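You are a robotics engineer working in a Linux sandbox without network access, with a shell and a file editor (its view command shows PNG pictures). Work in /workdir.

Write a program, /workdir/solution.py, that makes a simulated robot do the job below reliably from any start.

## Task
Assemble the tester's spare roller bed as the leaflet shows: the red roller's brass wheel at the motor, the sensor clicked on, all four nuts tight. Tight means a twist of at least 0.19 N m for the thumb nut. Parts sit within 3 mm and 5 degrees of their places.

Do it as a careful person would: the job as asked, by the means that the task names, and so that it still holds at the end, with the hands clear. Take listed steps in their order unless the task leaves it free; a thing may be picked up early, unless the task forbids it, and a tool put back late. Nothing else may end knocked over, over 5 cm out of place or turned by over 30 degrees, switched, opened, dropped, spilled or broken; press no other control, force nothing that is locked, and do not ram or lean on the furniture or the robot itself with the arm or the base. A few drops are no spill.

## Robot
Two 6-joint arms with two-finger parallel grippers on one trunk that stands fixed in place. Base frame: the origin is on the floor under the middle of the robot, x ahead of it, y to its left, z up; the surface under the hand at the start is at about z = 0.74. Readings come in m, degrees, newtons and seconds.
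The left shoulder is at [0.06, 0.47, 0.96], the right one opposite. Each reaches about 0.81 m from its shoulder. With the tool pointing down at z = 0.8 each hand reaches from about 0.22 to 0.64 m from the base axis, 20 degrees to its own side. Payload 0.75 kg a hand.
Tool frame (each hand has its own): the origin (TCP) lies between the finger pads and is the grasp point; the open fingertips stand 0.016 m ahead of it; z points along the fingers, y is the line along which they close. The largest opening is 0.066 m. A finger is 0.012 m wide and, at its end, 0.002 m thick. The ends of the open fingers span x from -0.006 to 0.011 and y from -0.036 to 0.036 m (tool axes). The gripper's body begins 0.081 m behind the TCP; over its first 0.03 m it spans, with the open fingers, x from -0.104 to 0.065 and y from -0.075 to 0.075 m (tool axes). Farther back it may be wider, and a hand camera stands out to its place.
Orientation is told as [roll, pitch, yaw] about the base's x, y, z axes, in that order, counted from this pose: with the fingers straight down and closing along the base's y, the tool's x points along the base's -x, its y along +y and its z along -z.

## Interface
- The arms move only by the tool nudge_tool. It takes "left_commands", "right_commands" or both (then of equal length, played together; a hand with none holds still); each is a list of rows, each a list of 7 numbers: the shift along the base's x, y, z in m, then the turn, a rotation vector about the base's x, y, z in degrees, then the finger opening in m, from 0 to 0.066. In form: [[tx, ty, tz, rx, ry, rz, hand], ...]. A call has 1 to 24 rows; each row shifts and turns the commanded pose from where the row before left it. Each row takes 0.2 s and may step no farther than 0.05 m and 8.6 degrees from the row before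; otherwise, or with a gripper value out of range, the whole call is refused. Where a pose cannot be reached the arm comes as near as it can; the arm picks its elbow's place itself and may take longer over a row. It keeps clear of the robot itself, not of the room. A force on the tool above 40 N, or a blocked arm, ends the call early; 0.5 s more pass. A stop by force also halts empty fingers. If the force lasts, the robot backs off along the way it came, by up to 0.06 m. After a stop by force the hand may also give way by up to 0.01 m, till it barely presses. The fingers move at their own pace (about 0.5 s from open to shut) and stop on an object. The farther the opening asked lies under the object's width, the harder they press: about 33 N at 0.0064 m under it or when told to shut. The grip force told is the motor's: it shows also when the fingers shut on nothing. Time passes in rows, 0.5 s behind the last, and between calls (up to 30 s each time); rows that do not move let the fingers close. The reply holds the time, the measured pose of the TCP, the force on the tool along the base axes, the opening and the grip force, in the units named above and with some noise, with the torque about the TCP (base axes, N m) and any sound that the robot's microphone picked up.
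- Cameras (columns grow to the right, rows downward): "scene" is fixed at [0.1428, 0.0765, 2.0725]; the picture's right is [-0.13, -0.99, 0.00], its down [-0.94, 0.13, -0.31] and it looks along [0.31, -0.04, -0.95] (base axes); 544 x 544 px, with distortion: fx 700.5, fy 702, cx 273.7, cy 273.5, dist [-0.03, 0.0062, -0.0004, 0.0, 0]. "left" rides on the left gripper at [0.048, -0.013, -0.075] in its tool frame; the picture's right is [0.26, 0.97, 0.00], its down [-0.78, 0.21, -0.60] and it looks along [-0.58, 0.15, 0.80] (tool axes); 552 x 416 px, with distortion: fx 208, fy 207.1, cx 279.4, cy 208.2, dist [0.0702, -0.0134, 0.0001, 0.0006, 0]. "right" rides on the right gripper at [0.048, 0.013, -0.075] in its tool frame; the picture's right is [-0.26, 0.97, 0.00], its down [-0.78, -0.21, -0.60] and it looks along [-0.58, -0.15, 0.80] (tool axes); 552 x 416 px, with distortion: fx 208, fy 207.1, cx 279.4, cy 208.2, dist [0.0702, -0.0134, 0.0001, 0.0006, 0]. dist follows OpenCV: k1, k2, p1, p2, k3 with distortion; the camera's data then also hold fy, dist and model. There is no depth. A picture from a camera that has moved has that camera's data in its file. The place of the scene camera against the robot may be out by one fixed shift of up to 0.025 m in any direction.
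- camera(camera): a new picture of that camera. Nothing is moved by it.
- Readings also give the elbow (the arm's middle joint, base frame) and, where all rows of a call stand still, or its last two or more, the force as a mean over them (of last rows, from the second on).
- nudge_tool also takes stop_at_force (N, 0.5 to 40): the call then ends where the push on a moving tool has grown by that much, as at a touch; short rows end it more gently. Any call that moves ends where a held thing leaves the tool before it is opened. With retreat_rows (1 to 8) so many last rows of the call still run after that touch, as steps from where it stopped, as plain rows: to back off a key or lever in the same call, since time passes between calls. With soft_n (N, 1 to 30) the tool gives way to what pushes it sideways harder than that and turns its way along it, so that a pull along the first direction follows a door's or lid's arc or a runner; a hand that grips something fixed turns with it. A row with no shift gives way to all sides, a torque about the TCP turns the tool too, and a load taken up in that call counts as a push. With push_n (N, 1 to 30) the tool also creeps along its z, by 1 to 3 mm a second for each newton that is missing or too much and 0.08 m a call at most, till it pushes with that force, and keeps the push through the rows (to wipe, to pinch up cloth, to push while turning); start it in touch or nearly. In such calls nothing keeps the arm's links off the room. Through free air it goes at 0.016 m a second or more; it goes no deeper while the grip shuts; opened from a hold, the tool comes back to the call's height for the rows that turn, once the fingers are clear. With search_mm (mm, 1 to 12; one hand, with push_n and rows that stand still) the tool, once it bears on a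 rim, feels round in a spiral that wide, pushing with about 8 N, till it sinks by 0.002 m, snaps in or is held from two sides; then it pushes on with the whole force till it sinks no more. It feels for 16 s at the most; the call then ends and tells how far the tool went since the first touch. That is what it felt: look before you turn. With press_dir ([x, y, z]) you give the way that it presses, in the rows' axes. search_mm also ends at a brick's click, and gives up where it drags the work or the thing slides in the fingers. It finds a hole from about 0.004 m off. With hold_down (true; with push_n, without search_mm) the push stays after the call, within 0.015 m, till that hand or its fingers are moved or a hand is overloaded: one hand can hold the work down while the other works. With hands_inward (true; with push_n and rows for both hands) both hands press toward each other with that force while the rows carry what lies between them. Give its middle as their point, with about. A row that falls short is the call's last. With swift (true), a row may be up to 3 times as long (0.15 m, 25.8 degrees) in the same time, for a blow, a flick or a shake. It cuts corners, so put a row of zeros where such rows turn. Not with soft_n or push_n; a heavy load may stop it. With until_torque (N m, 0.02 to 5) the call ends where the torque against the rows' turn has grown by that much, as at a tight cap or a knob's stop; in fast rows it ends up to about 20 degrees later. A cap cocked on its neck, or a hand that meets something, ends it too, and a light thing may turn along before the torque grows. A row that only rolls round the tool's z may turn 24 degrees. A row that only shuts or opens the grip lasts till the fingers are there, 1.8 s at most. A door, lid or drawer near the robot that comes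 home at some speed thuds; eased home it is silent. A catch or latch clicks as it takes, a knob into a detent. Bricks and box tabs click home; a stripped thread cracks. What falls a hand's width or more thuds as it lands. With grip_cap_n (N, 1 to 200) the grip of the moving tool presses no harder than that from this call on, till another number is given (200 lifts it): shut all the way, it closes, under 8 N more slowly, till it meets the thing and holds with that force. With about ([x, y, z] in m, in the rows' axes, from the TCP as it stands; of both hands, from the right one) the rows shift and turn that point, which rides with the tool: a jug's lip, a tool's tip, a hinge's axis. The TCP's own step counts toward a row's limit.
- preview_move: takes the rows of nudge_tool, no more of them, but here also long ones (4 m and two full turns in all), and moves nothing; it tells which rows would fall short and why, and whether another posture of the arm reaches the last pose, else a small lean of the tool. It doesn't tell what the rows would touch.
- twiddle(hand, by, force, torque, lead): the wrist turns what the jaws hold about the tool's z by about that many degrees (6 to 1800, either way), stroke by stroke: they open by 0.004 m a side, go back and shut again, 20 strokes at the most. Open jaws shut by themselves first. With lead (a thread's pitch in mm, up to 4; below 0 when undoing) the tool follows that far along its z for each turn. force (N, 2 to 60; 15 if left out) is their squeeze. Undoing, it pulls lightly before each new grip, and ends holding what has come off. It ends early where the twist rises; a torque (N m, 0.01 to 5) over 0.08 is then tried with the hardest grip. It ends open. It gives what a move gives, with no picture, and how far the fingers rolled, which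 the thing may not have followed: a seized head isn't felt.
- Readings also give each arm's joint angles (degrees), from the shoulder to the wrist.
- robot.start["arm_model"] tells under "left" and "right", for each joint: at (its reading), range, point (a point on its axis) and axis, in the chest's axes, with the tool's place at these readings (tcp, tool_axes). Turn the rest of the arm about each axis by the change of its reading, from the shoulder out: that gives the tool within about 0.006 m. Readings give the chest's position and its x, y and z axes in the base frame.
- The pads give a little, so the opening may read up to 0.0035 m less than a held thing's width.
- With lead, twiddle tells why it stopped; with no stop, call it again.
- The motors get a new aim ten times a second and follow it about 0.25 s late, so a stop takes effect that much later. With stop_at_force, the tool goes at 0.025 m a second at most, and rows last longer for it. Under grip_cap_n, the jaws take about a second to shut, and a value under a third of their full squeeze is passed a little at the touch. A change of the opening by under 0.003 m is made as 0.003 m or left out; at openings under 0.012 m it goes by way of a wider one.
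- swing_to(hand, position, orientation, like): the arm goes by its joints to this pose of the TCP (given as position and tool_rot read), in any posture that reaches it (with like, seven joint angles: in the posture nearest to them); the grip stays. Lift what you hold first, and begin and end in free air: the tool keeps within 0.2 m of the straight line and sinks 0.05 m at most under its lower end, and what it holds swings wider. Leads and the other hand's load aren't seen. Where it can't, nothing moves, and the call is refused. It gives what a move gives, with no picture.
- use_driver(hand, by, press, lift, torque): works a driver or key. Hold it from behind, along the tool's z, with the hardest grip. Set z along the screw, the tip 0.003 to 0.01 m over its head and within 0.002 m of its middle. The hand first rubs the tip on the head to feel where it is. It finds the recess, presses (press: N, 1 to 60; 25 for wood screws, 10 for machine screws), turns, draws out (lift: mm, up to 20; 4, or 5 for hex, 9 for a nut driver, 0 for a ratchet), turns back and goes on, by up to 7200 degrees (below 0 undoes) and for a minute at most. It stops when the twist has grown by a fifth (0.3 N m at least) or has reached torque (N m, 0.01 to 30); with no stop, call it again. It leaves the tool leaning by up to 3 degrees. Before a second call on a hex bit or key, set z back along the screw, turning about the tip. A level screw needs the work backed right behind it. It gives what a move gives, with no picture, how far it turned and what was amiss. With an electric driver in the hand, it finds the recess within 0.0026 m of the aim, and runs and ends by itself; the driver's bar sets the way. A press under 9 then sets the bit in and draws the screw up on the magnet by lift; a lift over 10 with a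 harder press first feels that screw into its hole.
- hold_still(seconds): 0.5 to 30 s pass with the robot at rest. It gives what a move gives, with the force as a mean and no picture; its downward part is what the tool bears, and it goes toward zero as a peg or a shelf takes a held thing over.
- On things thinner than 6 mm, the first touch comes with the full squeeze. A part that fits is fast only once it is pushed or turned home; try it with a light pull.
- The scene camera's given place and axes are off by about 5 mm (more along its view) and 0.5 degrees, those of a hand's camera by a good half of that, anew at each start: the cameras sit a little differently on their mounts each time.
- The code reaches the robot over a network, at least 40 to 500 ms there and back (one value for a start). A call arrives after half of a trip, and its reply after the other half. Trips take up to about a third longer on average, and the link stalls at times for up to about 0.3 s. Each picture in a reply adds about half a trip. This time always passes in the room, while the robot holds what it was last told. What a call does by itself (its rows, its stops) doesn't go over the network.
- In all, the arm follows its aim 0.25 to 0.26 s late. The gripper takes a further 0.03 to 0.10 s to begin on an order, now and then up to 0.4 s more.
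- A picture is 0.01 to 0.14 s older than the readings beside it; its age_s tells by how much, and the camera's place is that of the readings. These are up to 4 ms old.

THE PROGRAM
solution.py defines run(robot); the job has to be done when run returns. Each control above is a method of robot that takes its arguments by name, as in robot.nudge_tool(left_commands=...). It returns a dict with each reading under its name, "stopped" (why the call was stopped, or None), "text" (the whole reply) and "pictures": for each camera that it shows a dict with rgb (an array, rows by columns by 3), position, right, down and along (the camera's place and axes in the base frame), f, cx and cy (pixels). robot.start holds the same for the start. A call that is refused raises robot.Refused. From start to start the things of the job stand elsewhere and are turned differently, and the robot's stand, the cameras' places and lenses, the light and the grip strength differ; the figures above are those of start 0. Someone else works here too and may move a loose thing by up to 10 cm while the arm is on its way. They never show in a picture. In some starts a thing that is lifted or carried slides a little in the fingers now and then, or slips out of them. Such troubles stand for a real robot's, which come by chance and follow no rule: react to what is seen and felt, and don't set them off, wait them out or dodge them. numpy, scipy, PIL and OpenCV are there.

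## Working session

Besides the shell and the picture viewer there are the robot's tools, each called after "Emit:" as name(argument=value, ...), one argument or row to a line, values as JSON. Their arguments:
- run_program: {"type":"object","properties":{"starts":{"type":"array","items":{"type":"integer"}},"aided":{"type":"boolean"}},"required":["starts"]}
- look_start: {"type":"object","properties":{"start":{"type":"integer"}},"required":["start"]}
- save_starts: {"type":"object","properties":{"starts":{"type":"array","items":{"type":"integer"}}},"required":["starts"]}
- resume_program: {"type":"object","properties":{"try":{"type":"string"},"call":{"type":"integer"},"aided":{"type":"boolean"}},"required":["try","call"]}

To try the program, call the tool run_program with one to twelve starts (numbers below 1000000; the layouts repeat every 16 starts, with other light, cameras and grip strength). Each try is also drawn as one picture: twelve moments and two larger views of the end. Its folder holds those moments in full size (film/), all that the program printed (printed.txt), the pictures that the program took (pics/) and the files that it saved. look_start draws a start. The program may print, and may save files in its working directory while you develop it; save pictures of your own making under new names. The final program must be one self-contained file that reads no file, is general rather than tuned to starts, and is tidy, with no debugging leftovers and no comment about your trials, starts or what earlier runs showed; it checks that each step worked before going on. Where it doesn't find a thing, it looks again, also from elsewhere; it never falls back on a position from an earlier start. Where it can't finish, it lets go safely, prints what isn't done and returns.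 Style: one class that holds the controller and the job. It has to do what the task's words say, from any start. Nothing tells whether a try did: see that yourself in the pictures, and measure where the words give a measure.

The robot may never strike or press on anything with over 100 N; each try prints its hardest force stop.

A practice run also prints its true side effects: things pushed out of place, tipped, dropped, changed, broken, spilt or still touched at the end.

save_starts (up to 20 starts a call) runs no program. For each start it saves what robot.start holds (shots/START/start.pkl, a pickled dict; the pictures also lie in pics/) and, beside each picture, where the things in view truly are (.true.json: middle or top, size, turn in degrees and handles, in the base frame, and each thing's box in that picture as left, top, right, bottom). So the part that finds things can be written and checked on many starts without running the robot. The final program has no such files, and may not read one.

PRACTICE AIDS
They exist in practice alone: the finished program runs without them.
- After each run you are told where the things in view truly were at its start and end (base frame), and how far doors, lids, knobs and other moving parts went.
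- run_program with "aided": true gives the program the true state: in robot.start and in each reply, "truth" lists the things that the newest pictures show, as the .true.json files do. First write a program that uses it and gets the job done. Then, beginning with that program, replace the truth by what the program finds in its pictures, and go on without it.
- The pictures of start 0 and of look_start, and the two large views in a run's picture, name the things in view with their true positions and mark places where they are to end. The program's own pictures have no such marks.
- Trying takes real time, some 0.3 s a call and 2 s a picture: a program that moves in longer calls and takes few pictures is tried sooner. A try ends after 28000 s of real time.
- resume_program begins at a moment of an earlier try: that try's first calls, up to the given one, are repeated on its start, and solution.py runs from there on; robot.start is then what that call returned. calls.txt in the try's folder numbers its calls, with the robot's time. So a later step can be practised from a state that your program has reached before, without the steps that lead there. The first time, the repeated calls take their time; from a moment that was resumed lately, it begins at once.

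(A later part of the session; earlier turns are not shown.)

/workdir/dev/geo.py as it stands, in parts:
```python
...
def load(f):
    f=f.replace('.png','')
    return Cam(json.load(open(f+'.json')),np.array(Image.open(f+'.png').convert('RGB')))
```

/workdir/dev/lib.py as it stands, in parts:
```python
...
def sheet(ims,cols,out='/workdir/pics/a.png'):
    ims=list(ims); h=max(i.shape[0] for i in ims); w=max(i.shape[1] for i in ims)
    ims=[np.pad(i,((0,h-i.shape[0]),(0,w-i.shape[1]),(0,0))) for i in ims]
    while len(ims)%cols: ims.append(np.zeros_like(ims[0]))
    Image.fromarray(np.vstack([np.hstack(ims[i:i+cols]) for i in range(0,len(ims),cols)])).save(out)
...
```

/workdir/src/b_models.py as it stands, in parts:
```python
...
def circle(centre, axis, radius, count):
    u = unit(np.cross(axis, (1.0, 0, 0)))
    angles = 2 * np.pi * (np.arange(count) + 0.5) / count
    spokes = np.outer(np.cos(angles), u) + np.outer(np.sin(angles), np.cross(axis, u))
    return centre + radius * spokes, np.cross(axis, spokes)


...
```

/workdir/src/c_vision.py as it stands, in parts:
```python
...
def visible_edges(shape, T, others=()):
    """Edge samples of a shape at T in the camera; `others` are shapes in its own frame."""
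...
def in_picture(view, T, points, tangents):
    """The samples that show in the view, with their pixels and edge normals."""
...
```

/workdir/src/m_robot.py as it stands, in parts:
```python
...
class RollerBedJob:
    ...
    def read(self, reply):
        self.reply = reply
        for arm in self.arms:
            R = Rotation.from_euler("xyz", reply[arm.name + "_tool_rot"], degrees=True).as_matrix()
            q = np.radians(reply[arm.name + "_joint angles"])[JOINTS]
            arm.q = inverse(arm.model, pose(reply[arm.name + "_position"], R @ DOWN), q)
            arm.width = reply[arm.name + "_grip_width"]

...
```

View /workdir/pics/a.png

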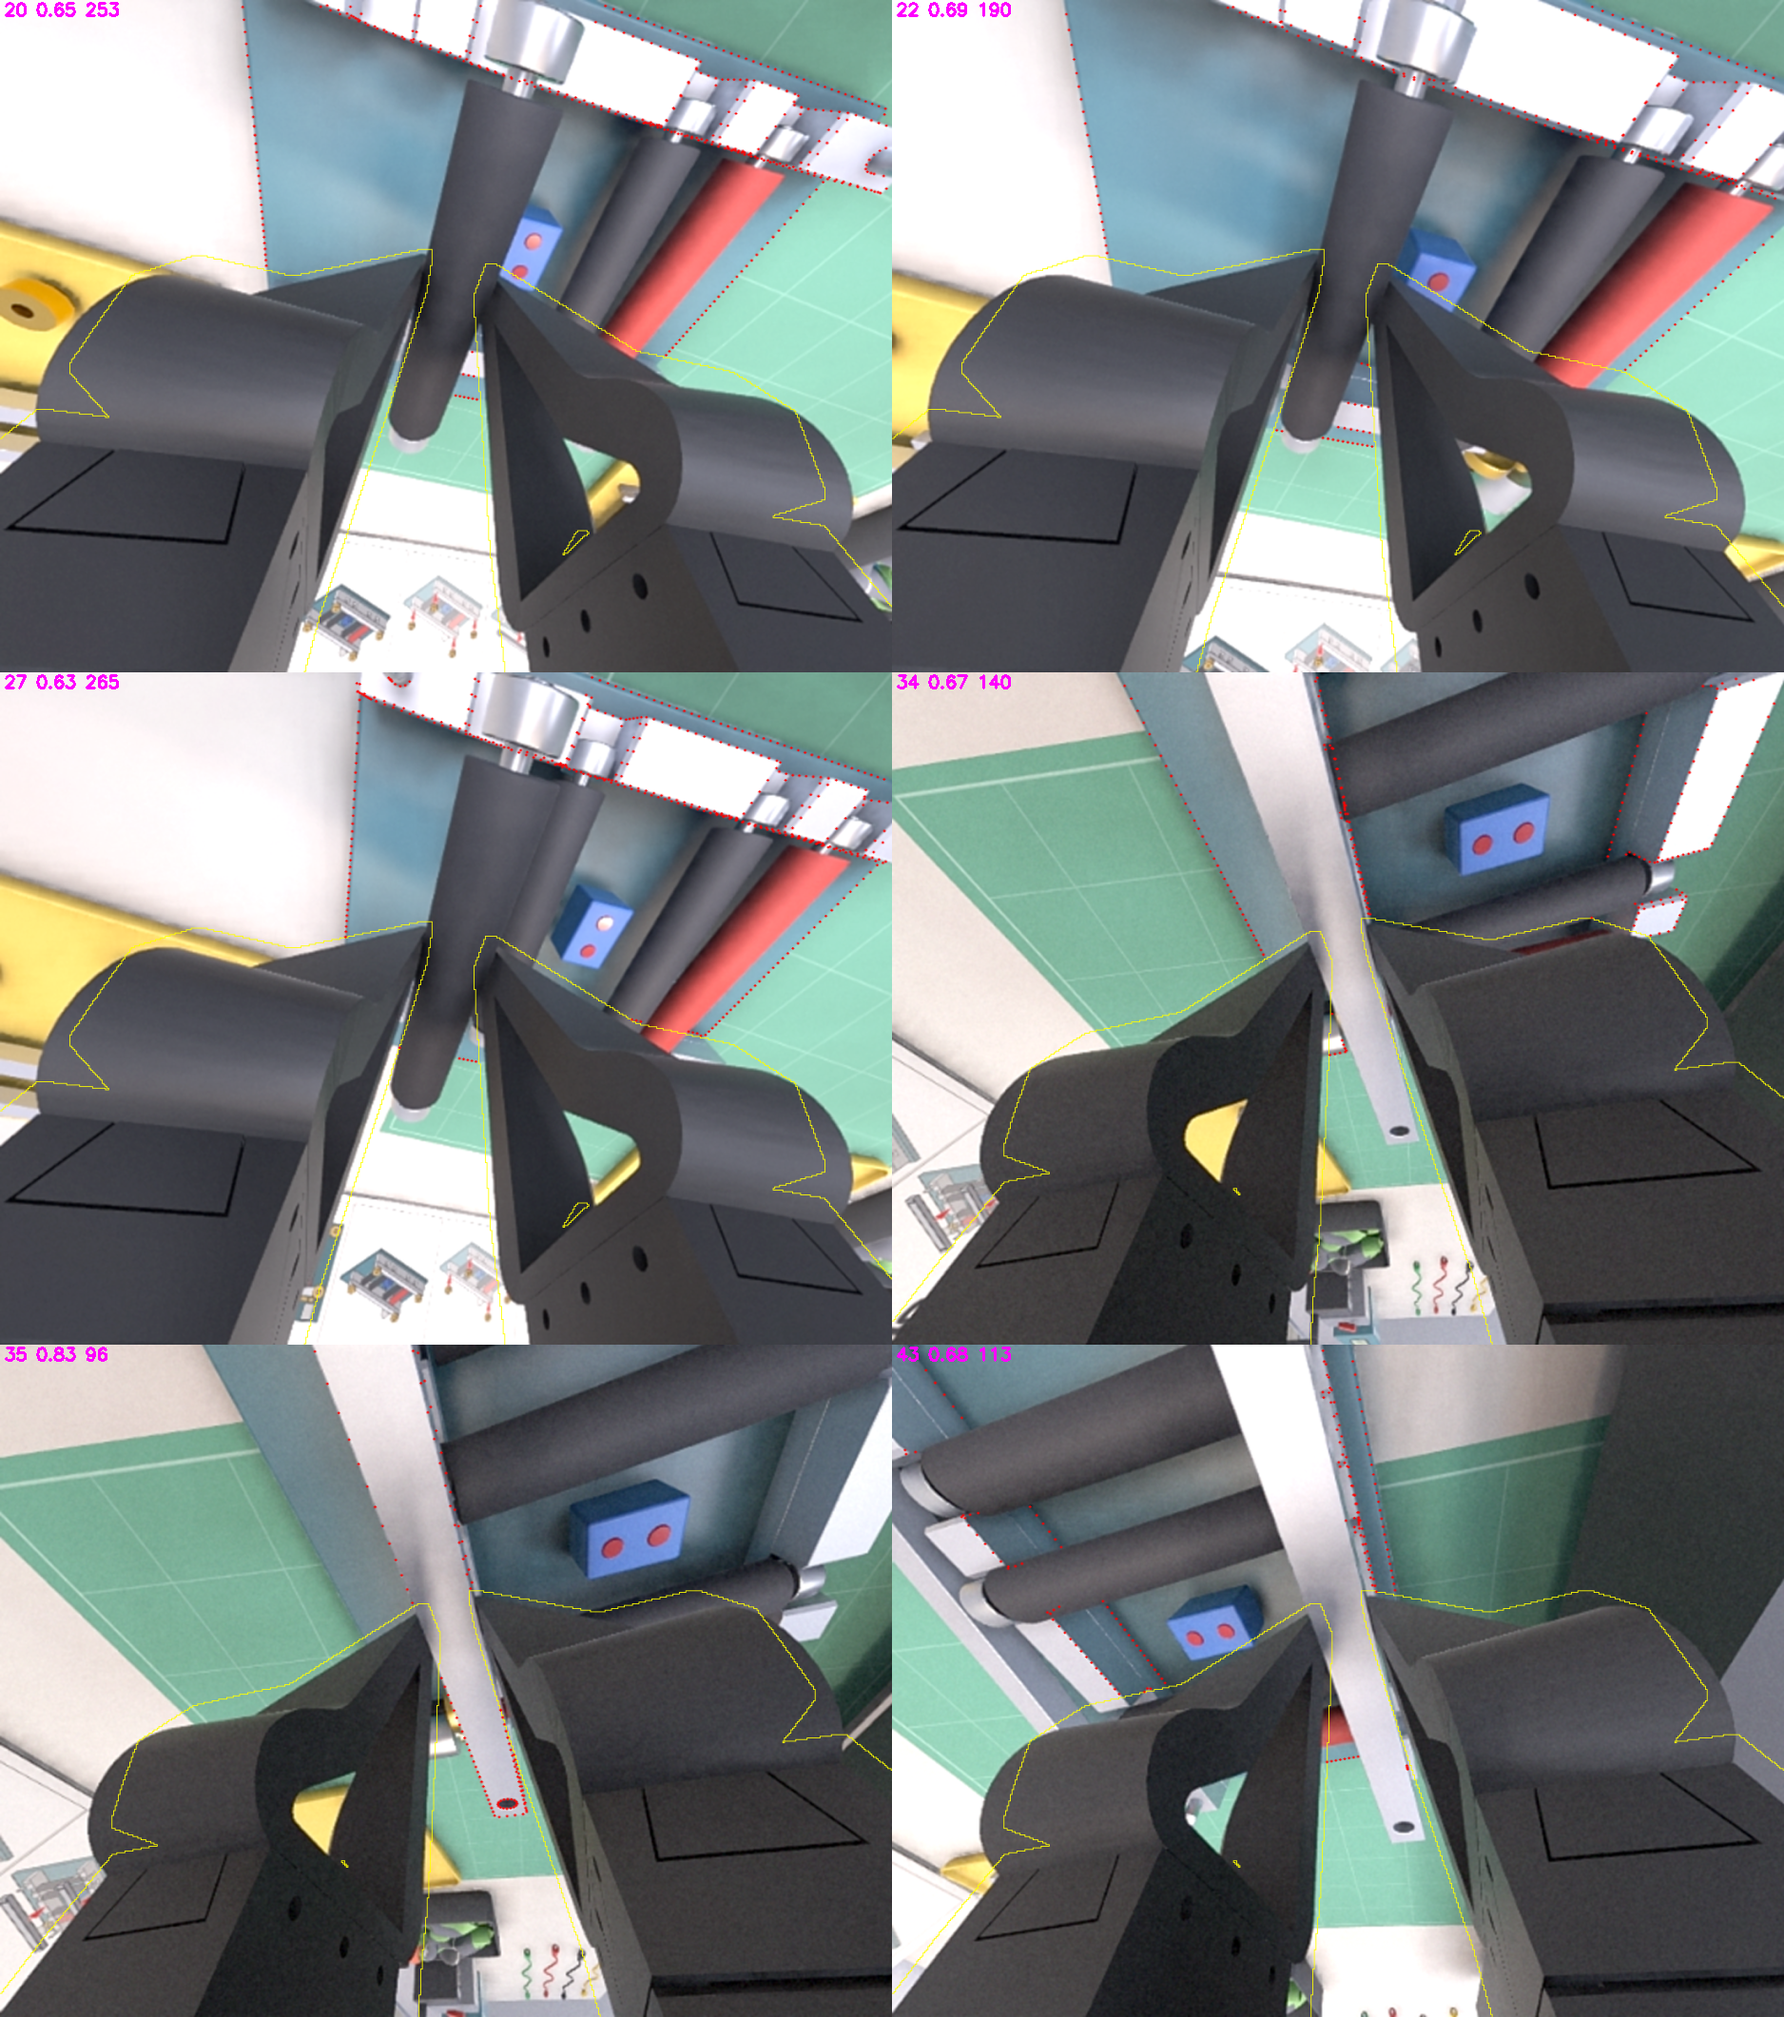

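```bash
cd /workdir && cat > dev/zoom.py <<'E'
exec(open('/workdir/dev/lib.py').read())
run=sys.argv[1]; ims=[]
for spec in sys.argv[2:]:
    ids,box=spec.split(':'); x0,y0,x1,y1=map(int,box.split(',')); items=[]; z=int(os.environ.get('Z',5))
    for i,col in zip(ids.split('+'),((255,0,0),(0,200,0))):
        v,shape,guess,doubt,others,fit=pickle.load(open('%s/fits/%03d.pkl'%(run,int(i)),'rb')); items.append((shape,fit.T,col,others))
    im=cv2.resize(v.rgb,None,fx=z,fy=z,interpolation=cv2.INTER_CUBIC)
    for shape,T,col,others in items:
        for p in in_picture(v,T,*visible_edges(shape,T,others))[1]: cv2.circle(im,tuple(np.rint(((p+.5)*z-.5)*16).astype(int)),32,col,-1,cv2.LINE_AA,4)
    ims.append(im[y0*z:y1*z,x0*z:x1*z])
sheet(ims,int(os.environ.get('C',1)))
E
python3 dev/zoom.py runs/019_start2 21+22:200,0,552,130 26+27:200,0,552,130
```

```text
(no output)
```

View /workdir/pics/a.png

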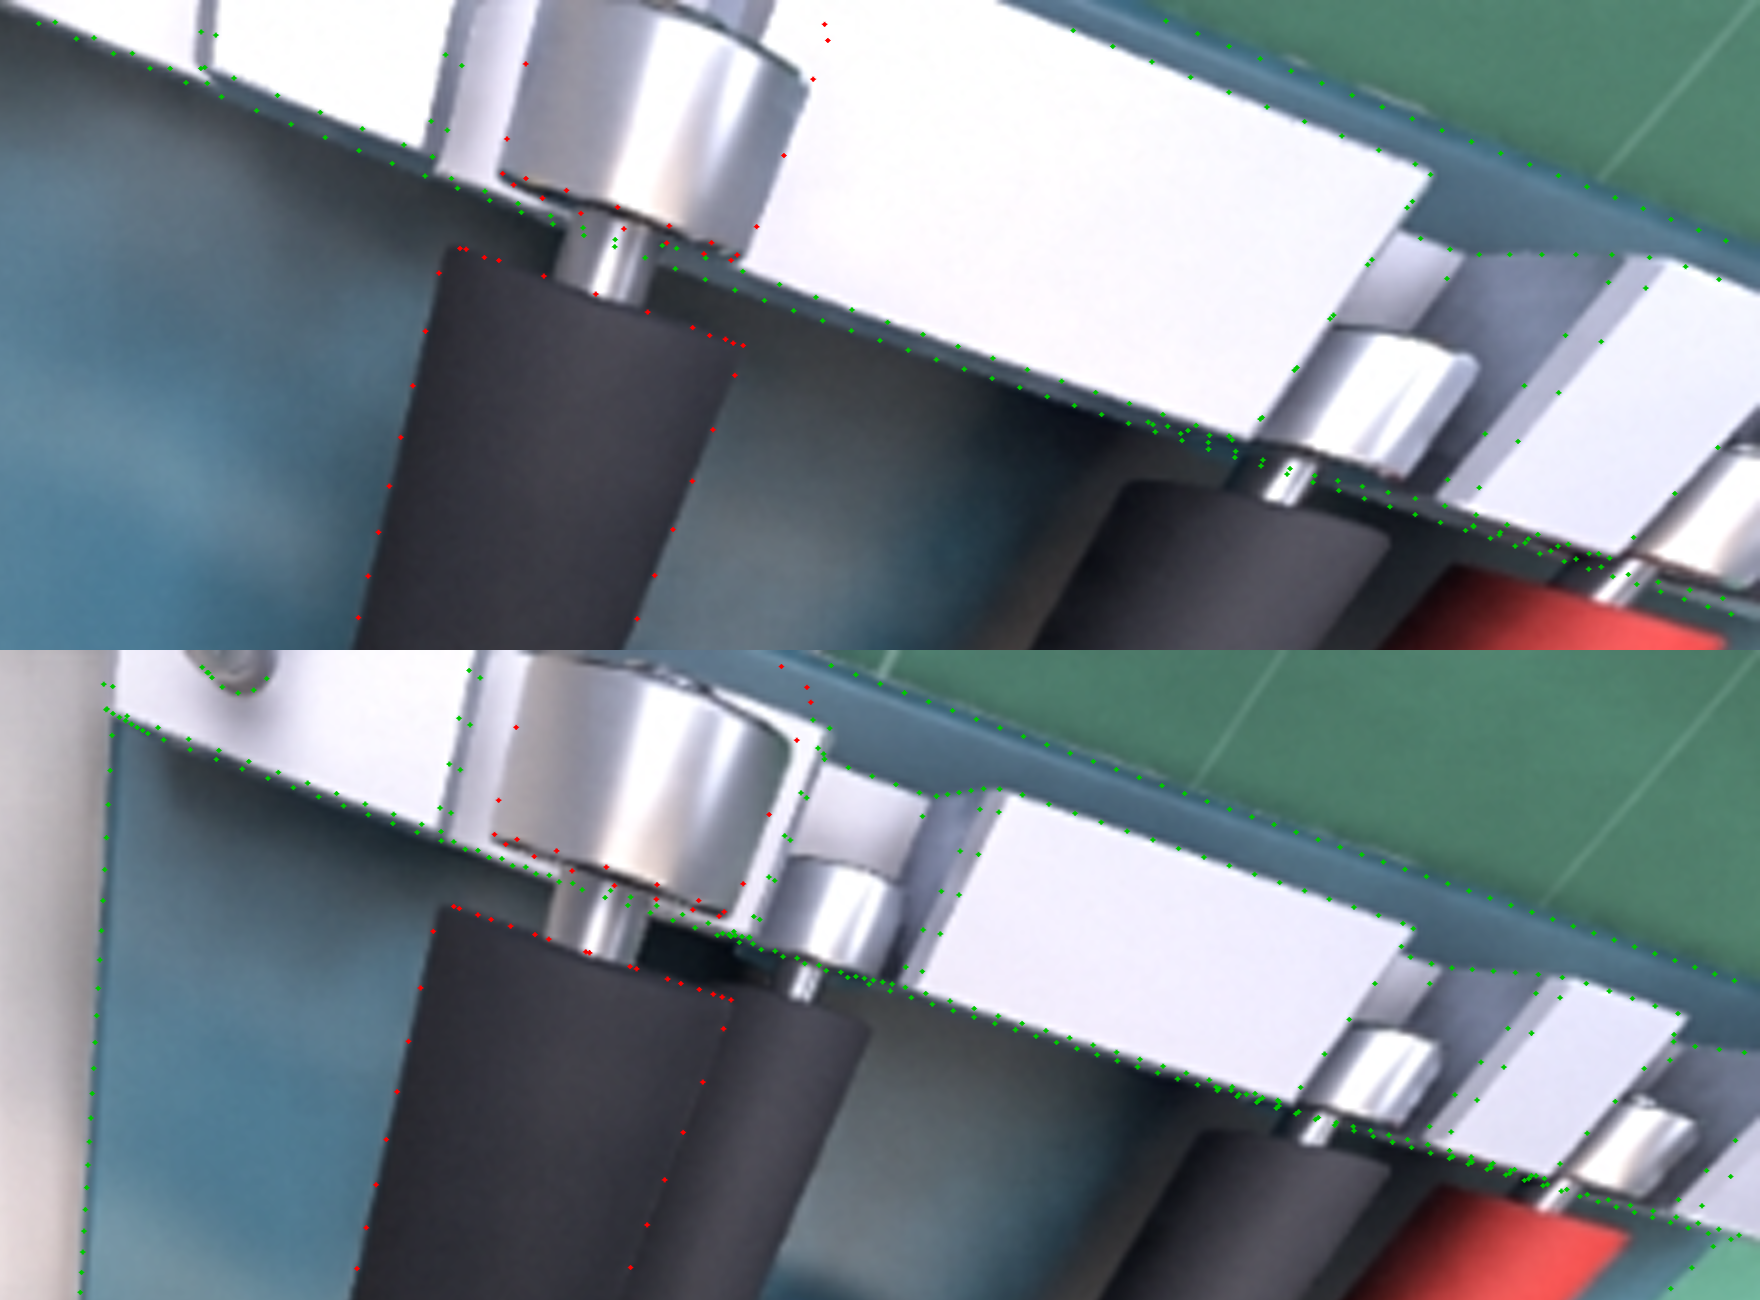

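```bash
cd /workdir; ls; wc -l src/*; cat src/a_geometry.py src/b_models.py
```

```text
dev
pics
runs
shots
solution.py
src
start0
  111 src/a_geometry.py
  163 src/b_models.py
  179 src/c_vision.py
   42 src/d_kinds.py
  241 src/m_robot.py
  115 src/n_pull.py
   95 src/o_handle.py
  946 total
"""Assembles the spare roller bed: sensor, four rollers, two clamp bars, four thumb nuts.

Parts are located by fitting their edges to the pictures. The bed's frame also serves as the
calibration target for both arms and the scene camera. Poses are 4 x 4 matrices in metres.
"""
from itertools import product
from types import SimpleNamespace as Record

import cv2
import numpy as np
from scipy.spatial import ConvexHull
from scipy.spatial.transform import Rotation

MM = 0.001
TABLE = 0.74
PLATE_TOP = TABLE + 13 * MM
DOWN = np.diag([-1.0, 1.0, -1.0])
UP = np.array([0.0, 0.0, 1.0])


# Poses

def pose(p=(0, 0, 0), R=None):
    T = np.eye(4)
    T[:3, 3] = p
    if R is not None:
        T[:3, :3] = R
    return T


def turn(vector):
    return cv2.Rodrigues(np.array(vector, float))[0]


def yawed(angle):
    return turn([0, 0, angle])


def heading(v):
    return np.arctan2(v[1], v[0])


def wrap(angle, period=2 * np.pi):
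    return (angle + period / 2) % period - period / 2


def unit(v):
    return v / (np.linalg.norm(v, axis=-1, keepdims=True) + 1e-15)


def squared_up(axes):
    """The rotation whose columns are nearest to these axes."""
    u, _, vt = np.linalg.svd(np.transpose(axes))
    return u @ vt


def inv(T):
    return pose(-T[:3, :3].T @ T[:3, 3], T[:3, :3].T)


def carry(T, points):
    return np.asarray(points, float) @ T[:3, :3].T + T[:3, 3]


def twist(x):
    return pose(x[:3], turn(x[3:]))


def untwist(T):
    return np.r_[T[:3, 3], Rotation.from_matrix(T[:3, :3]).as_rotvec()]


def gap(A, B):
    """The shift and the turn, in base axes, that lead from pose A to pose B."""
    return untwist(pose(B[:3, 3] - A[:3, 3], B[:3, :3] @ A[:3, :3].T))


def spread(mm, degrees, about=None):
    """Covariance of a pose that is uncertain along and about the axes of `about`."""
    sigma = np.r_[np.broadcast_to(mm, 3) * MM, np.radians(np.broadcast_to(degrees, 3))]
    A = np.eye(6)
    if about is not None:
        A[:3, :3] = A[3:, 3:] = about[:3, :3]
        A[:3, 3:] = np.cross(about[:3, 3], about[:3, :3].T).T
    return A @ np.diag(sigma ** 2) @ A.T


def forward(arm, q):
    """The tool's pose and Jacobian at joint angles q."""
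    R, t, axes, points = np.eye(3), np.zeros(3), [], []
    for axis, point, angle in zip(arm.axes, arm.points, q - arm.zero):
        axes.append(R @ axis)
        points.append(R @ point + t)
        R = R @ turn(axis * angle)
        t = points[-1] - R @ point
    T = pose(t, R) @ arm.home
    return T, np.vstack([np.cross(axes, T[:3, 3] - points).T, np.transpose(axes)])


def inverse(arm, goal, q):
    """The joint angles next to q that bring the tool to the goal."""
    for _ in range(30):
        T, J = forward(arm, q)
        error = gap(T, goal)
        if np.abs(error).max() < 1e-6:
            break
        step = np.linalg.solve(J.T @ J + 1e-6 * np.eye(6), J.T @ error)
        q = q + step * min(1, 0.4 / np.abs(step).max())
    return q


# Shapes, given in millimetres: edge samples to match, and convex solids that hide them

def new_shape(step):
    return Record(step=step, points=[], tangents=[], rods=[], solids=[])


def between(a, b, count):
    return a + np.outer((np.arange(count) + 0.5) / count, b - a)


def add_line(shape, a, b):
    a, b = np.array(a, float), np.array(b, float)
    count = max(1, round(np.linalg.norm(b - a) / shape.step))
    shape.points += list(between(a, b, count))
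    shape.tangents += [unit(b - a)] * count


def add_prism(shape, outline, depth):
    near = np.array(outline, float)
    far = near + depth
    for i in range(len(near)):
        add_line(shape, near[i - 1], near[i])
        add_line(shape, far[i - 1], far[i])
        add_line(shape, near[i], far[i])


def add_box(shape, xs, ys, zs):
    add_prism(shape, [(xs[i], ys[j], zs[0]) for i, j in ((0, 0), (1, 0), (1, 1), (0, 1))],
              (0, 0, zs[1] - zs[0]))
    shape.solids.append(list(product(xs, ys, zs)))


def circle(centre, axis, radius, count):
    u = unit(np.cross(axis, (1.0, 0, 0)))
    angles = 2 * np.pi * (np.arange(count) + 0.5) / count
    spokes = np.outer(np.cos(angles), u) + np.outer(np.sin(angles), np.cross(axis, u))
    return centre + radius * spokes, np.cross(axis, spokes)


def add_circle(shape, centre, radius, axis=UP):
    points, tangents = circle(centre, axis, radius, max(16, int(2 * np.pi * radius / shape.step)))
    shape.points += list(points)
    shape.tangents += list(tangents)


def add_rod(shape, a, b, radius):
    a, b = np.array(a, float), np.array(b, float)
    axis = unit(b - a)
    for end in (a, b):
        add_circle(shape, end, radius, axis)
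    count = max(2, int(np.linalg.norm(b - a) / shape.step))
    shape.rods.append((between(a, b, count) * MM, axis, radius * MM))
    shape.solids.append(np.vstack([circle(end, axis, radius, 12)[0] for end in (a, b)]))


def finished(shape):
    shape.points, shape.tangents = np.array(shape.points) * MM, np.array(shape.tangents)
    shape.solids = [np.array(solid) * MM for solid in shape.solids]
    faces = [np.unique(ConvexHull(solid).equations.round(7), axis=0) for solid in shape.solids]
    most = max(map(len, faces))
    shape.planes = np.array([f[np.arange(most) % len(f)] for f in faces], np.float32)
    return shape


RAIL_Y, RAIL_TOP, STUD_X, STUD_TOP, AXLE_Z = 61, 27, 98, 47, 18.7
NOTCHES = (-67, -33, 33, 67)


def frame_shape():
    """Origin on the plate under the sensor's peg; the motor is at -x on the +y side."""
    shape = new_shape(3)
    add_box(shape, (-114, 114), (-77.2, 114), (-11, 0))
    sides = [-109.8] + [x + s * 8.55 for x in NOTCHES for s in (-1, 1)] + [109.8]
    teeth = [[(a, 10.6), (a, 25.2), (a + 1.2, RAIL_TOP), (b - 1.2, RAIL_TOP), (b, 25.2), (b, 10.6)]
             for a, b in zip(sides[::2], sides[1::2])]
    foot = [(sides[-1], 0), (sides[0], 0)]
    for y in (-RAIL_Y, RAIL_Y):
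        add_prism(shape, [(x, y - 8, z) for x, z in foot + sum(teeth, [])[1:-1]], (0, 16, 0))
        for outline in teeth + [foot + [teeth[0][0], teeth[-1][-1]]]:
            shape.solids.append([(x, y + s, z) for x, z in outline for s in (-8, 8)])
        for x in (-STUD_X, STUD_X):
            add_rod(shape, (x, y, RAIL_TOP), (x, y, STUD_TOP - 1.1), 3.8)
            add_circle(shape, (x, y, STUD_TOP + 0.1), 2.9)
    add_box(shape, (-3.9, 3.9), (-7, 7), (0, 6.1))
    add_box(shape, (-3, 3), (-6, 6), (6.1, 8))
    add_rod(shape, (-86.2, 82.9, 19), (-86.2, 110.9, 19), 11.8)
    add_rod(shape, (-86.2, 71.8, 19), (-86.2, 80.2, 19), 5.3)
    return finished(shape)


def sensor_shape():
    """Origin in the middle of the top."""
    shape = new_shape(2)
    add_box(shape, (-9.7, 9.7), (-14.8, 14.8), (-23.3, 0))
    for y in (-7, 7):
        add_circle(shape, (0, y, 0.55), 3.25)
    return finished(shape)


def roller_shape(wheel):
    """Origin in the middle of the body, the axis along y, the brass wheel at +y."""
    shape = new_shape(3)
    add_rod(shape, (0, -49.8, 0), (0, 49.8, 0), 10)
    for s in (-1, 1):
        add_rod(shape, (0, s * 53.6, 0), (0, s * 63.2, 0), 7.9)
    if wheel:
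        add_rod(shape, (0, 72, 0), (0, 79.8, 0), 11.9)
    return finished(shape)


def bar_shape():
    """Origin in the middle of the top, the length along x."""
    shape = new_shape(4)
    add_box(shape, (-109.9, 109.9), (-8, 8), (-11.6, 0))
    for x in (-STUD_X, STUD_X):
        add_circle(shape, (x, 0, 0), 4.55)
    return finished(shape)


def nut_shape():
    """Origin in the middle of the top; the narrow collar is underneath."""
    shape = new_shape(2)
    add_rod(shape, (0, 0, -9.4), (0, 0, 0), 12.6)
    add_rod(shape, (0, 0, -15), (0, 0, -9.4), 8)
    add_circle(shape, (0, 0, 0), 4.1)
    return finished(shape)


def tray_shape(length, width, height):
    """Origin in the middle of the rim, which has rounded corners."""
    shape = new_shape(5)
    x, y = length / 2, width / 2
    corner = [(x, y - 9), (x - 2.6, y - 2.6), (x - 9, y)]
    half = corner + [(-a, b) for a, b in corner[::-1]]
    outline = half + [(-a, -b) for a, b in half]
    for a, b in zip(outline, outline[1:] + outline[:1]):
        add_line(shape, (*a, 0), (*b, 0))
    shape.solids.append([(*a, z) for a in outline for z in (-height, 4 - height)])
    return finished(shape)


def finger_shape(opening):
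    """Both fingers in the tool's frame."""
    tip, heel = (9.1, 0.4, 17), (-0.7, 0, 15.8)
    bend, root, back = (-10.4, 2.7, -10.8), (-22.8, 6.1, -45.3), (18.2, 23.6, -31.5)
    apex, kink, corner = (2.5, 2.05, -1.5), (9.8, 5.4, -37), (-16.9, 7.3, -55.6)
    edges = ((tip, heel), (heel, bend), (bend, root), (tip, back), (apex, kink), (apex, corner),
             ((2, 7.5, -55.6), corner))
    wedge = [tip, heel, bend, root, back, (18, 5, -31.5), (-24, 7, -58), (-10, 24, -31.5)]
    knuckle = [(x, y, z) for x, z in ((18, -31), (24, -37), (26, -46), (22, -54), (0, -50))
               for y in (6, 28)]
    base = list(product((-24, 18), (7, 30), (-56, -72)))
    shape = new_shape(2.5)
    for side in (-1, 1):
        def placed(points):
            return (np.array(points) + (0, opening / MM / 2, 0)) * (1, side, 1)
        for edge in edges:
            a, b = placed(edge)
            add_line(shape, a, a + (b - a) * (0.8 if edge[1] is back else 1))
        shape.solids += [placed(solid) for solid in (wedge, knuckle, base)]
    return finished(shape)
```

```bash
cd /workdir; cat src/c_vision.py src/d_kinds.py
```

```text
# Fitting a shape's edges to a picture

def make_view(picture):
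    rgb = np.asarray(picture["rgb"])
    axes = [picture[name] for name in ("right", "down", "along")]
    return Record(
        T=pose(picture["position"], squared_up(axes)), rgb=rgb,
        image=cv2.GaussianBlur(np.sqrt(rgb.astype(np.float32) / 255 + 0.02), (0, 0), 0.6),
        focus=np.array([picture["f"], picture.get("fy", picture["f"])]),
        centre=np.array([picture["cx"], picture["cy"]]),
        distortion=picture.get("dist", (0, 0, 0, 0, 0)), free=np.ones(rgb.shape[:2], bool))


def project(view, points):
    depth = np.maximum(points[..., 2], MM)
    x, y = points[..., 0] / depth, points[..., 1] / depth
    r = np.minimum(x * x + y * y, 3.3)
    k1, k2, p1, p2, k3 = view.distortion
    gain = 1 + r * (k1 + r * (k2 + r * k3))
    bent = [x * gain + 2 * p1 * x * y + p2 * (r + 2 * x * x),
            y * gain + p1 * (r + 2 * y * y) + 2 * p2 * x * y]
    return np.stack(bent, -1) * view.focus + view.centre


def sample(image, pixels):
    pixels = pixels.astype(np.float32)
    return cv2.remap(image, pixels[..., 0], pixels[..., 1], cv2.INTER_LINEAR,
                     borderMode=cv2.BORDER_REPLICATE)


def is_free(view, pixels):
    height, width = view.free.shape
    u, v = np.moveaxis(np.rint(np.clip(pixels, 0, (width - 1, height - 1))).astype(int), -1, 0)
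    return (u > 2) & (u < width - 3) & (v > 2) & (v < height - 3) & view.free[v, u]


def cover(view, shape, T):
    """Marks what a shape hides in the view, so that nothing is matched there."""
    mask = np.zeros(view.free.shape, np.uint8)
    for solid in shape.solids:
        corners = carry(T, solid)
        points = np.vstack([corners, ((corners[:, None] + corners) / 2).reshape(-1, 3)])
        pixels = project(view, points[points[:, 2] > 5 * MM]).clip(-2000, 2000)
        if len(pixels) > 2:
            cv2.fillConvexPoly(mask, cv2.convexHull(np.rint(pixels).astype(np.int32)), 1)
    view.free = view.free & (cv2.dilate(mask, np.ones((7, 7), np.uint8)) == 0)


def hidden(shape, eye, points):
    """Which points lie behind one of the shape's solids, seen from the eye."""
    normals, offsets = shape.planes[..., :3].reshape(-1, 3), shape.planes[..., 3].ravel() + 1e-4
    a = normals @ eye.astype(np.float32) + offsets
    b = points.astype(np.float32) @ normals.T + offsets
    with np.errstate(divide="ignore", invalid="ignore"):
        t = a / (a - b)
    size = (len(points),) + shape.planes.shape[:2]
    enter = np.where(a > 0, np.where(b > 0, 2, t), 0).reshape(size).max(2)
    leave = np.where((a <= 0) & (b > 0), t, 1).reshape(size).min(2)
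    return (enter < leave).any(1)


def visible_edges(shape, T, others=()):
    """Edge samples of a shape at T in the camera; `others` are shapes in its own frame."""
    eye = inv(T)[:3, 3]
    points, tangents = [shape.points], [shape.tangents]
    for spine, axis, radius in shape.rods:
        sight = eye - spine[0]
        sight -= axis * (sight @ axis)
        ratio = radius / max(np.linalg.norm(sight), radius)
        if ratio < 0.8:
            side = np.cross(axis, unit(sight)) * np.sqrt(1 - ratio ** 2)
            points += [spine + radius * (unit(sight) * ratio + s * side) for s in (-1, 1)]
            tangents.append(np.tile(axis, (2 * len(spine), 1)))
    points, tangents = np.concatenate(points), np.concatenate(tangents)
    for other, place in [(shape, pose()), *others]:
        back = inv(place)
        seen = ~hidden(other, carry(back, eye), carry(back, points))
        points, tangents = points[seen], tangents[seen]
    return points, tangents


def in_picture(view, T, points, tangents):
    """The samples that show in the view, with their pixels and edge normals."""
    ahead = carry(T, points)
    pixels = project(view, ahead)
    along = project(view, ahead + 1e-4 * tangents @ T[:3, :3].T) - pixels
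    long_enough = np.linalg.norm(along, axis=1) * ahead[:, 2] > 0.2e-4 * view.focus[0]
    shown = is_free(view, pixels) & (ahead[:, 2] > 0.015) & long_enough
    return points[shown], pixels[shown], unit(along[shown])[:, ::-1] * (-1, 1)


def match_edges(view, pixels, normals, sigma):
    """For each sample, the offset of the likeliest edge along its normal, and its weight."""
    reach = np.ceil(2.5 * sigma) + 2
    steps = np.arange(-reach, reach + 0.1, 0.5)
    lines = pixels[:, None] + normals[:, None] * steps[:, None]
    along = (normals[:, ::-1] * (1, -1))[:, None]
    profile = sum(sample(view.image, lines + k * along) for k in (-1, 0, 1)) / 3
    slope = np.linalg.norm(profile[:, 2:] - profile[:, :-2], axis=2)
    a, b, c = slope[:, :-2], slope[:, 1:-1], slope[:, 2:]
    offset = steps[2:-2] + 0.25 * (a - c) / np.minimum(a - 2 * b + c, -1e-9)
    weight = ((b >= a) & (b > c)) * b * b / (b * b + 0.025 ** 2)
    weight = weight * np.exp(-0.5 * (offset / sigma) ** 2)
    best = np.arange(len(pixels)), weight.argmax(1)
    return offset[best], weight[best]


def refine(view, shape, T, guess, doubt, others=(), sigmas=(3, 2, 1.5, 1, 0.7, 0.7)):
    """Pulls the pose T onto the nearest edges, held back by the guess and its covariance."""
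    prior = np.linalg.inv(doubt)
    for i, sigma in enumerate(sigmas):
        if i % 2 == 0:
            edges = visible_edges(shape, T, others)
        points, pixels, normals = in_picture(view, T, *edges)
        if len(points) < 10:
            return Record(T=T, information=0 * prior, score=0, support=0)
        offset, weight = match_edges(view, pixels, normals, sigma)
        moved = project(view, carry(T, points[:, None] + 1e-5 * np.eye(3))) - pixels[:, None]
        slope = np.einsum("nkj,nj->nk", moved, normals) * 1e5
        J = np.c_[slope, np.cross(points, slope)]
        weighted = J.T * weight / (2 * sigma) ** 2
        pull = weighted @ offset - prior @ untwist(inv(guess) @ T)
        T = T @ twist(np.linalg.solve(weighted @ J + prior, pull))
    return Record(T=T, information=weighted @ J, score=weight.mean(), support=weight.sum())


def edge_maps(image, free, blur, floor=0.025):
    """Edge strength in eight directions, widened by `blur` pixels."""
    gx, gy = (cv2.Sobel(image, cv2.CV_32F, k, 1 - k, scale=1 / 8) for k in (1, 0))
    xx, yy, xy = (gx * gx).sum(2), (gy * gy).sum(2), (gx * gy).sum(2)
    strength = (xx + yy) / (xx + yy + floor ** 2) * free
    double_angle = np.arctan2(2 * xy, xx - yy)
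    maps = []
    for k in range(8):
        edges = (strength * np.exp(4 * np.cos(double_angle - k * np.pi / 4) - 4)).astype(np.float32)
        edges = cv2.dilate(edges, np.ones((blur // 2 * 2 + 1,) * 2, np.uint8))
        edges = cv2.GaussianBlur(edges, (0, 0), blur / 2)
        maps.append(edges - 0.7 * cv2.GaussianBlur(edges, (0, 0), 3 * blur))
    return np.array(maps)


def direction_of(normals):
    return np.rint(heading(normals.T) * 8 / np.pi).astype(int) % 8


def search(view, shape, guess, doubt, others=(), keep=5):
    """The best fit of a shape among poses drawn around the guess."""
    random = np.random.default_rng(0)
    points, _, normals = in_picture(view, guess, *visible_edges(shape, guess, others))
    fits = [refine(view, shape, guess, guess, doubt, others)]
    if len(points) < 10:
        return fits[0]
    chosen = random.permutation(len(points))[:250]
    points, directions = points[chosen], direction_of(normals[chosen])
    maps, root = edge_maps(view.image, view.free, 4), np.linalg.cholesky(doubt)

    def rate(draws):
        x = draws @ root.T
        turned = points @ Rotation.from_rotvec(x[:, 3:]).as_matrix().transpose(0, 2, 1)
        pixels = project(view, carry(guess, turned + x[:, None, :3]))
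        at = np.rint(pixels.clip(0, np.subtract(view.free.shape[::-1], 1))).astype(int)
        return maps[directions, at[..., 1], at[..., 0]].mean(1) - 0.002 * (draws ** 2).sum(1)

    draws = random.normal(size=(3000, 6)) * 1.2
    for scatter, best in ((0.3, 60), (0.12, 30)):
        draws = draws[np.argsort(-rate(draws))[:best]]
        brood = draws[:, None] + random.normal(size=(best, 40, 6)) * scatter
        brood[:, 0] = draws
        draws = brood[np.arange(best), rate(brood.reshape(-1, 6)).reshape(best, 40).argmax(1)]
    tried = [project(view, carry(fits[0].T, points))]
    for draw in draws[np.argsort(-rate(draws))]:
        T = guess @ twist(root @ draw)
        pixels = project(view, carry(T, points))
        if len(fits) <= keep and all(np.abs(pixels - p).sum(1).mean() > 3 for p in tried):
            tried.append(pixels)
            fits.append(refine(view, shape, T, guess, doubt, others))
    return max(fits, key=lambda fit: fit.support * fit.score)


# The kinds of part. A grip is the tool's pose in the part's frame; `alike` lists the turns that
# leave the part looking the same, and `doubt` how well a close look leaves its pose known.

def grip_at(tips, yaw, pitch=0, roll=0):
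    """The grip whose lower fingertip corner is at this height (mm); angles in degrees."""
    pitch, roll, yaw = np.radians([pitch, roll, yaw])
    R = yawed(yaw) @ turn((roll, 0, 0)) @ turn((0, pitch, 0)) @ DOWN
    return pose(UP * (tips + 6 * abs(np.sin(pitch))) * MM, R) @ pose((0, 0, -0.016))


def turns(yaws, rolls=(0,)):
    return [pose(R=yawed(np.radians(yaw)) @ turn((0, np.radians(roll), 0)))
            for yaw in yaws for roll in rolls]


def roller_kind(name, wheel):
    grips = [pose((0, 0.006 * wheel, 0)) @ grip_at(0, yaw, pitch, roll) @ pose((0, 0, 0.008))
             for yaw in (-90, 90) for pitch in range(-24, 25, 6) for roll in (-12, 0, 12)]
    return Record(name=name, shape=roller_shape(wheel), grips=grips, gape=14 * MM,
                  alike=turns((0,) if wheel else (0, 180), range(-24, 25, 4)),
                  tilt=(1.5, 0.01, 5), height=10 * MM)


SENSOR = Record(name="sensor", shape=sensor_shape(), gape=16 * MM, alike=turns((0, 180)),
                grips=[grip_at(-15, yaw) for yaw in (90, -90)], tilt=(1, 1, 8), height=23.3 * MM)
DRIVE_ROLLER, IDLE_ROLLER = roller_kind("red roller", True), roller_kind("idle roller", False)
BAR = Record(name="clamp bar", shape=bar_shape(), gape=16 * MM, alike=turns((0, 180)),
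             grips=[grip_at(-9.5, yaw, pitch) for yaw in (0, 180) for pitch in range(-30, 31, 6)],
             tilt=(6, 1.5, 3), height=11.6 * MM)
NUT = Record(name="thumb nut", shape=nut_shape(), gape=12 * MM, alike=turns(range(0, 360, 15)),
             grips=[grip_at(-11, yaw) for yaw in range(0, 360, 15)], tilt=(1, 1, 0.01),
             height=15 * MM)
CLAMP_TRAY = Record(name="clamp tray", shape=tray_shape(270, 210, 12), height=12 * MM)
ROLLER_TRAY = Record(name="roller tray", shape=tray_shape(220, 210, 17), height=17 * MM)

STUDS = np.array([(x, y, STUD_TOP) for x in (-STUD_X, STUD_X) for y in (-RAIL_Y, RAIL_Y)]) * MM


def width_in(shape, grip):
    return np.ptp(carry(inv(grip), shape.points[np.linalg.norm(shape.points, axis=1) < 0.052])[:, 1])
```

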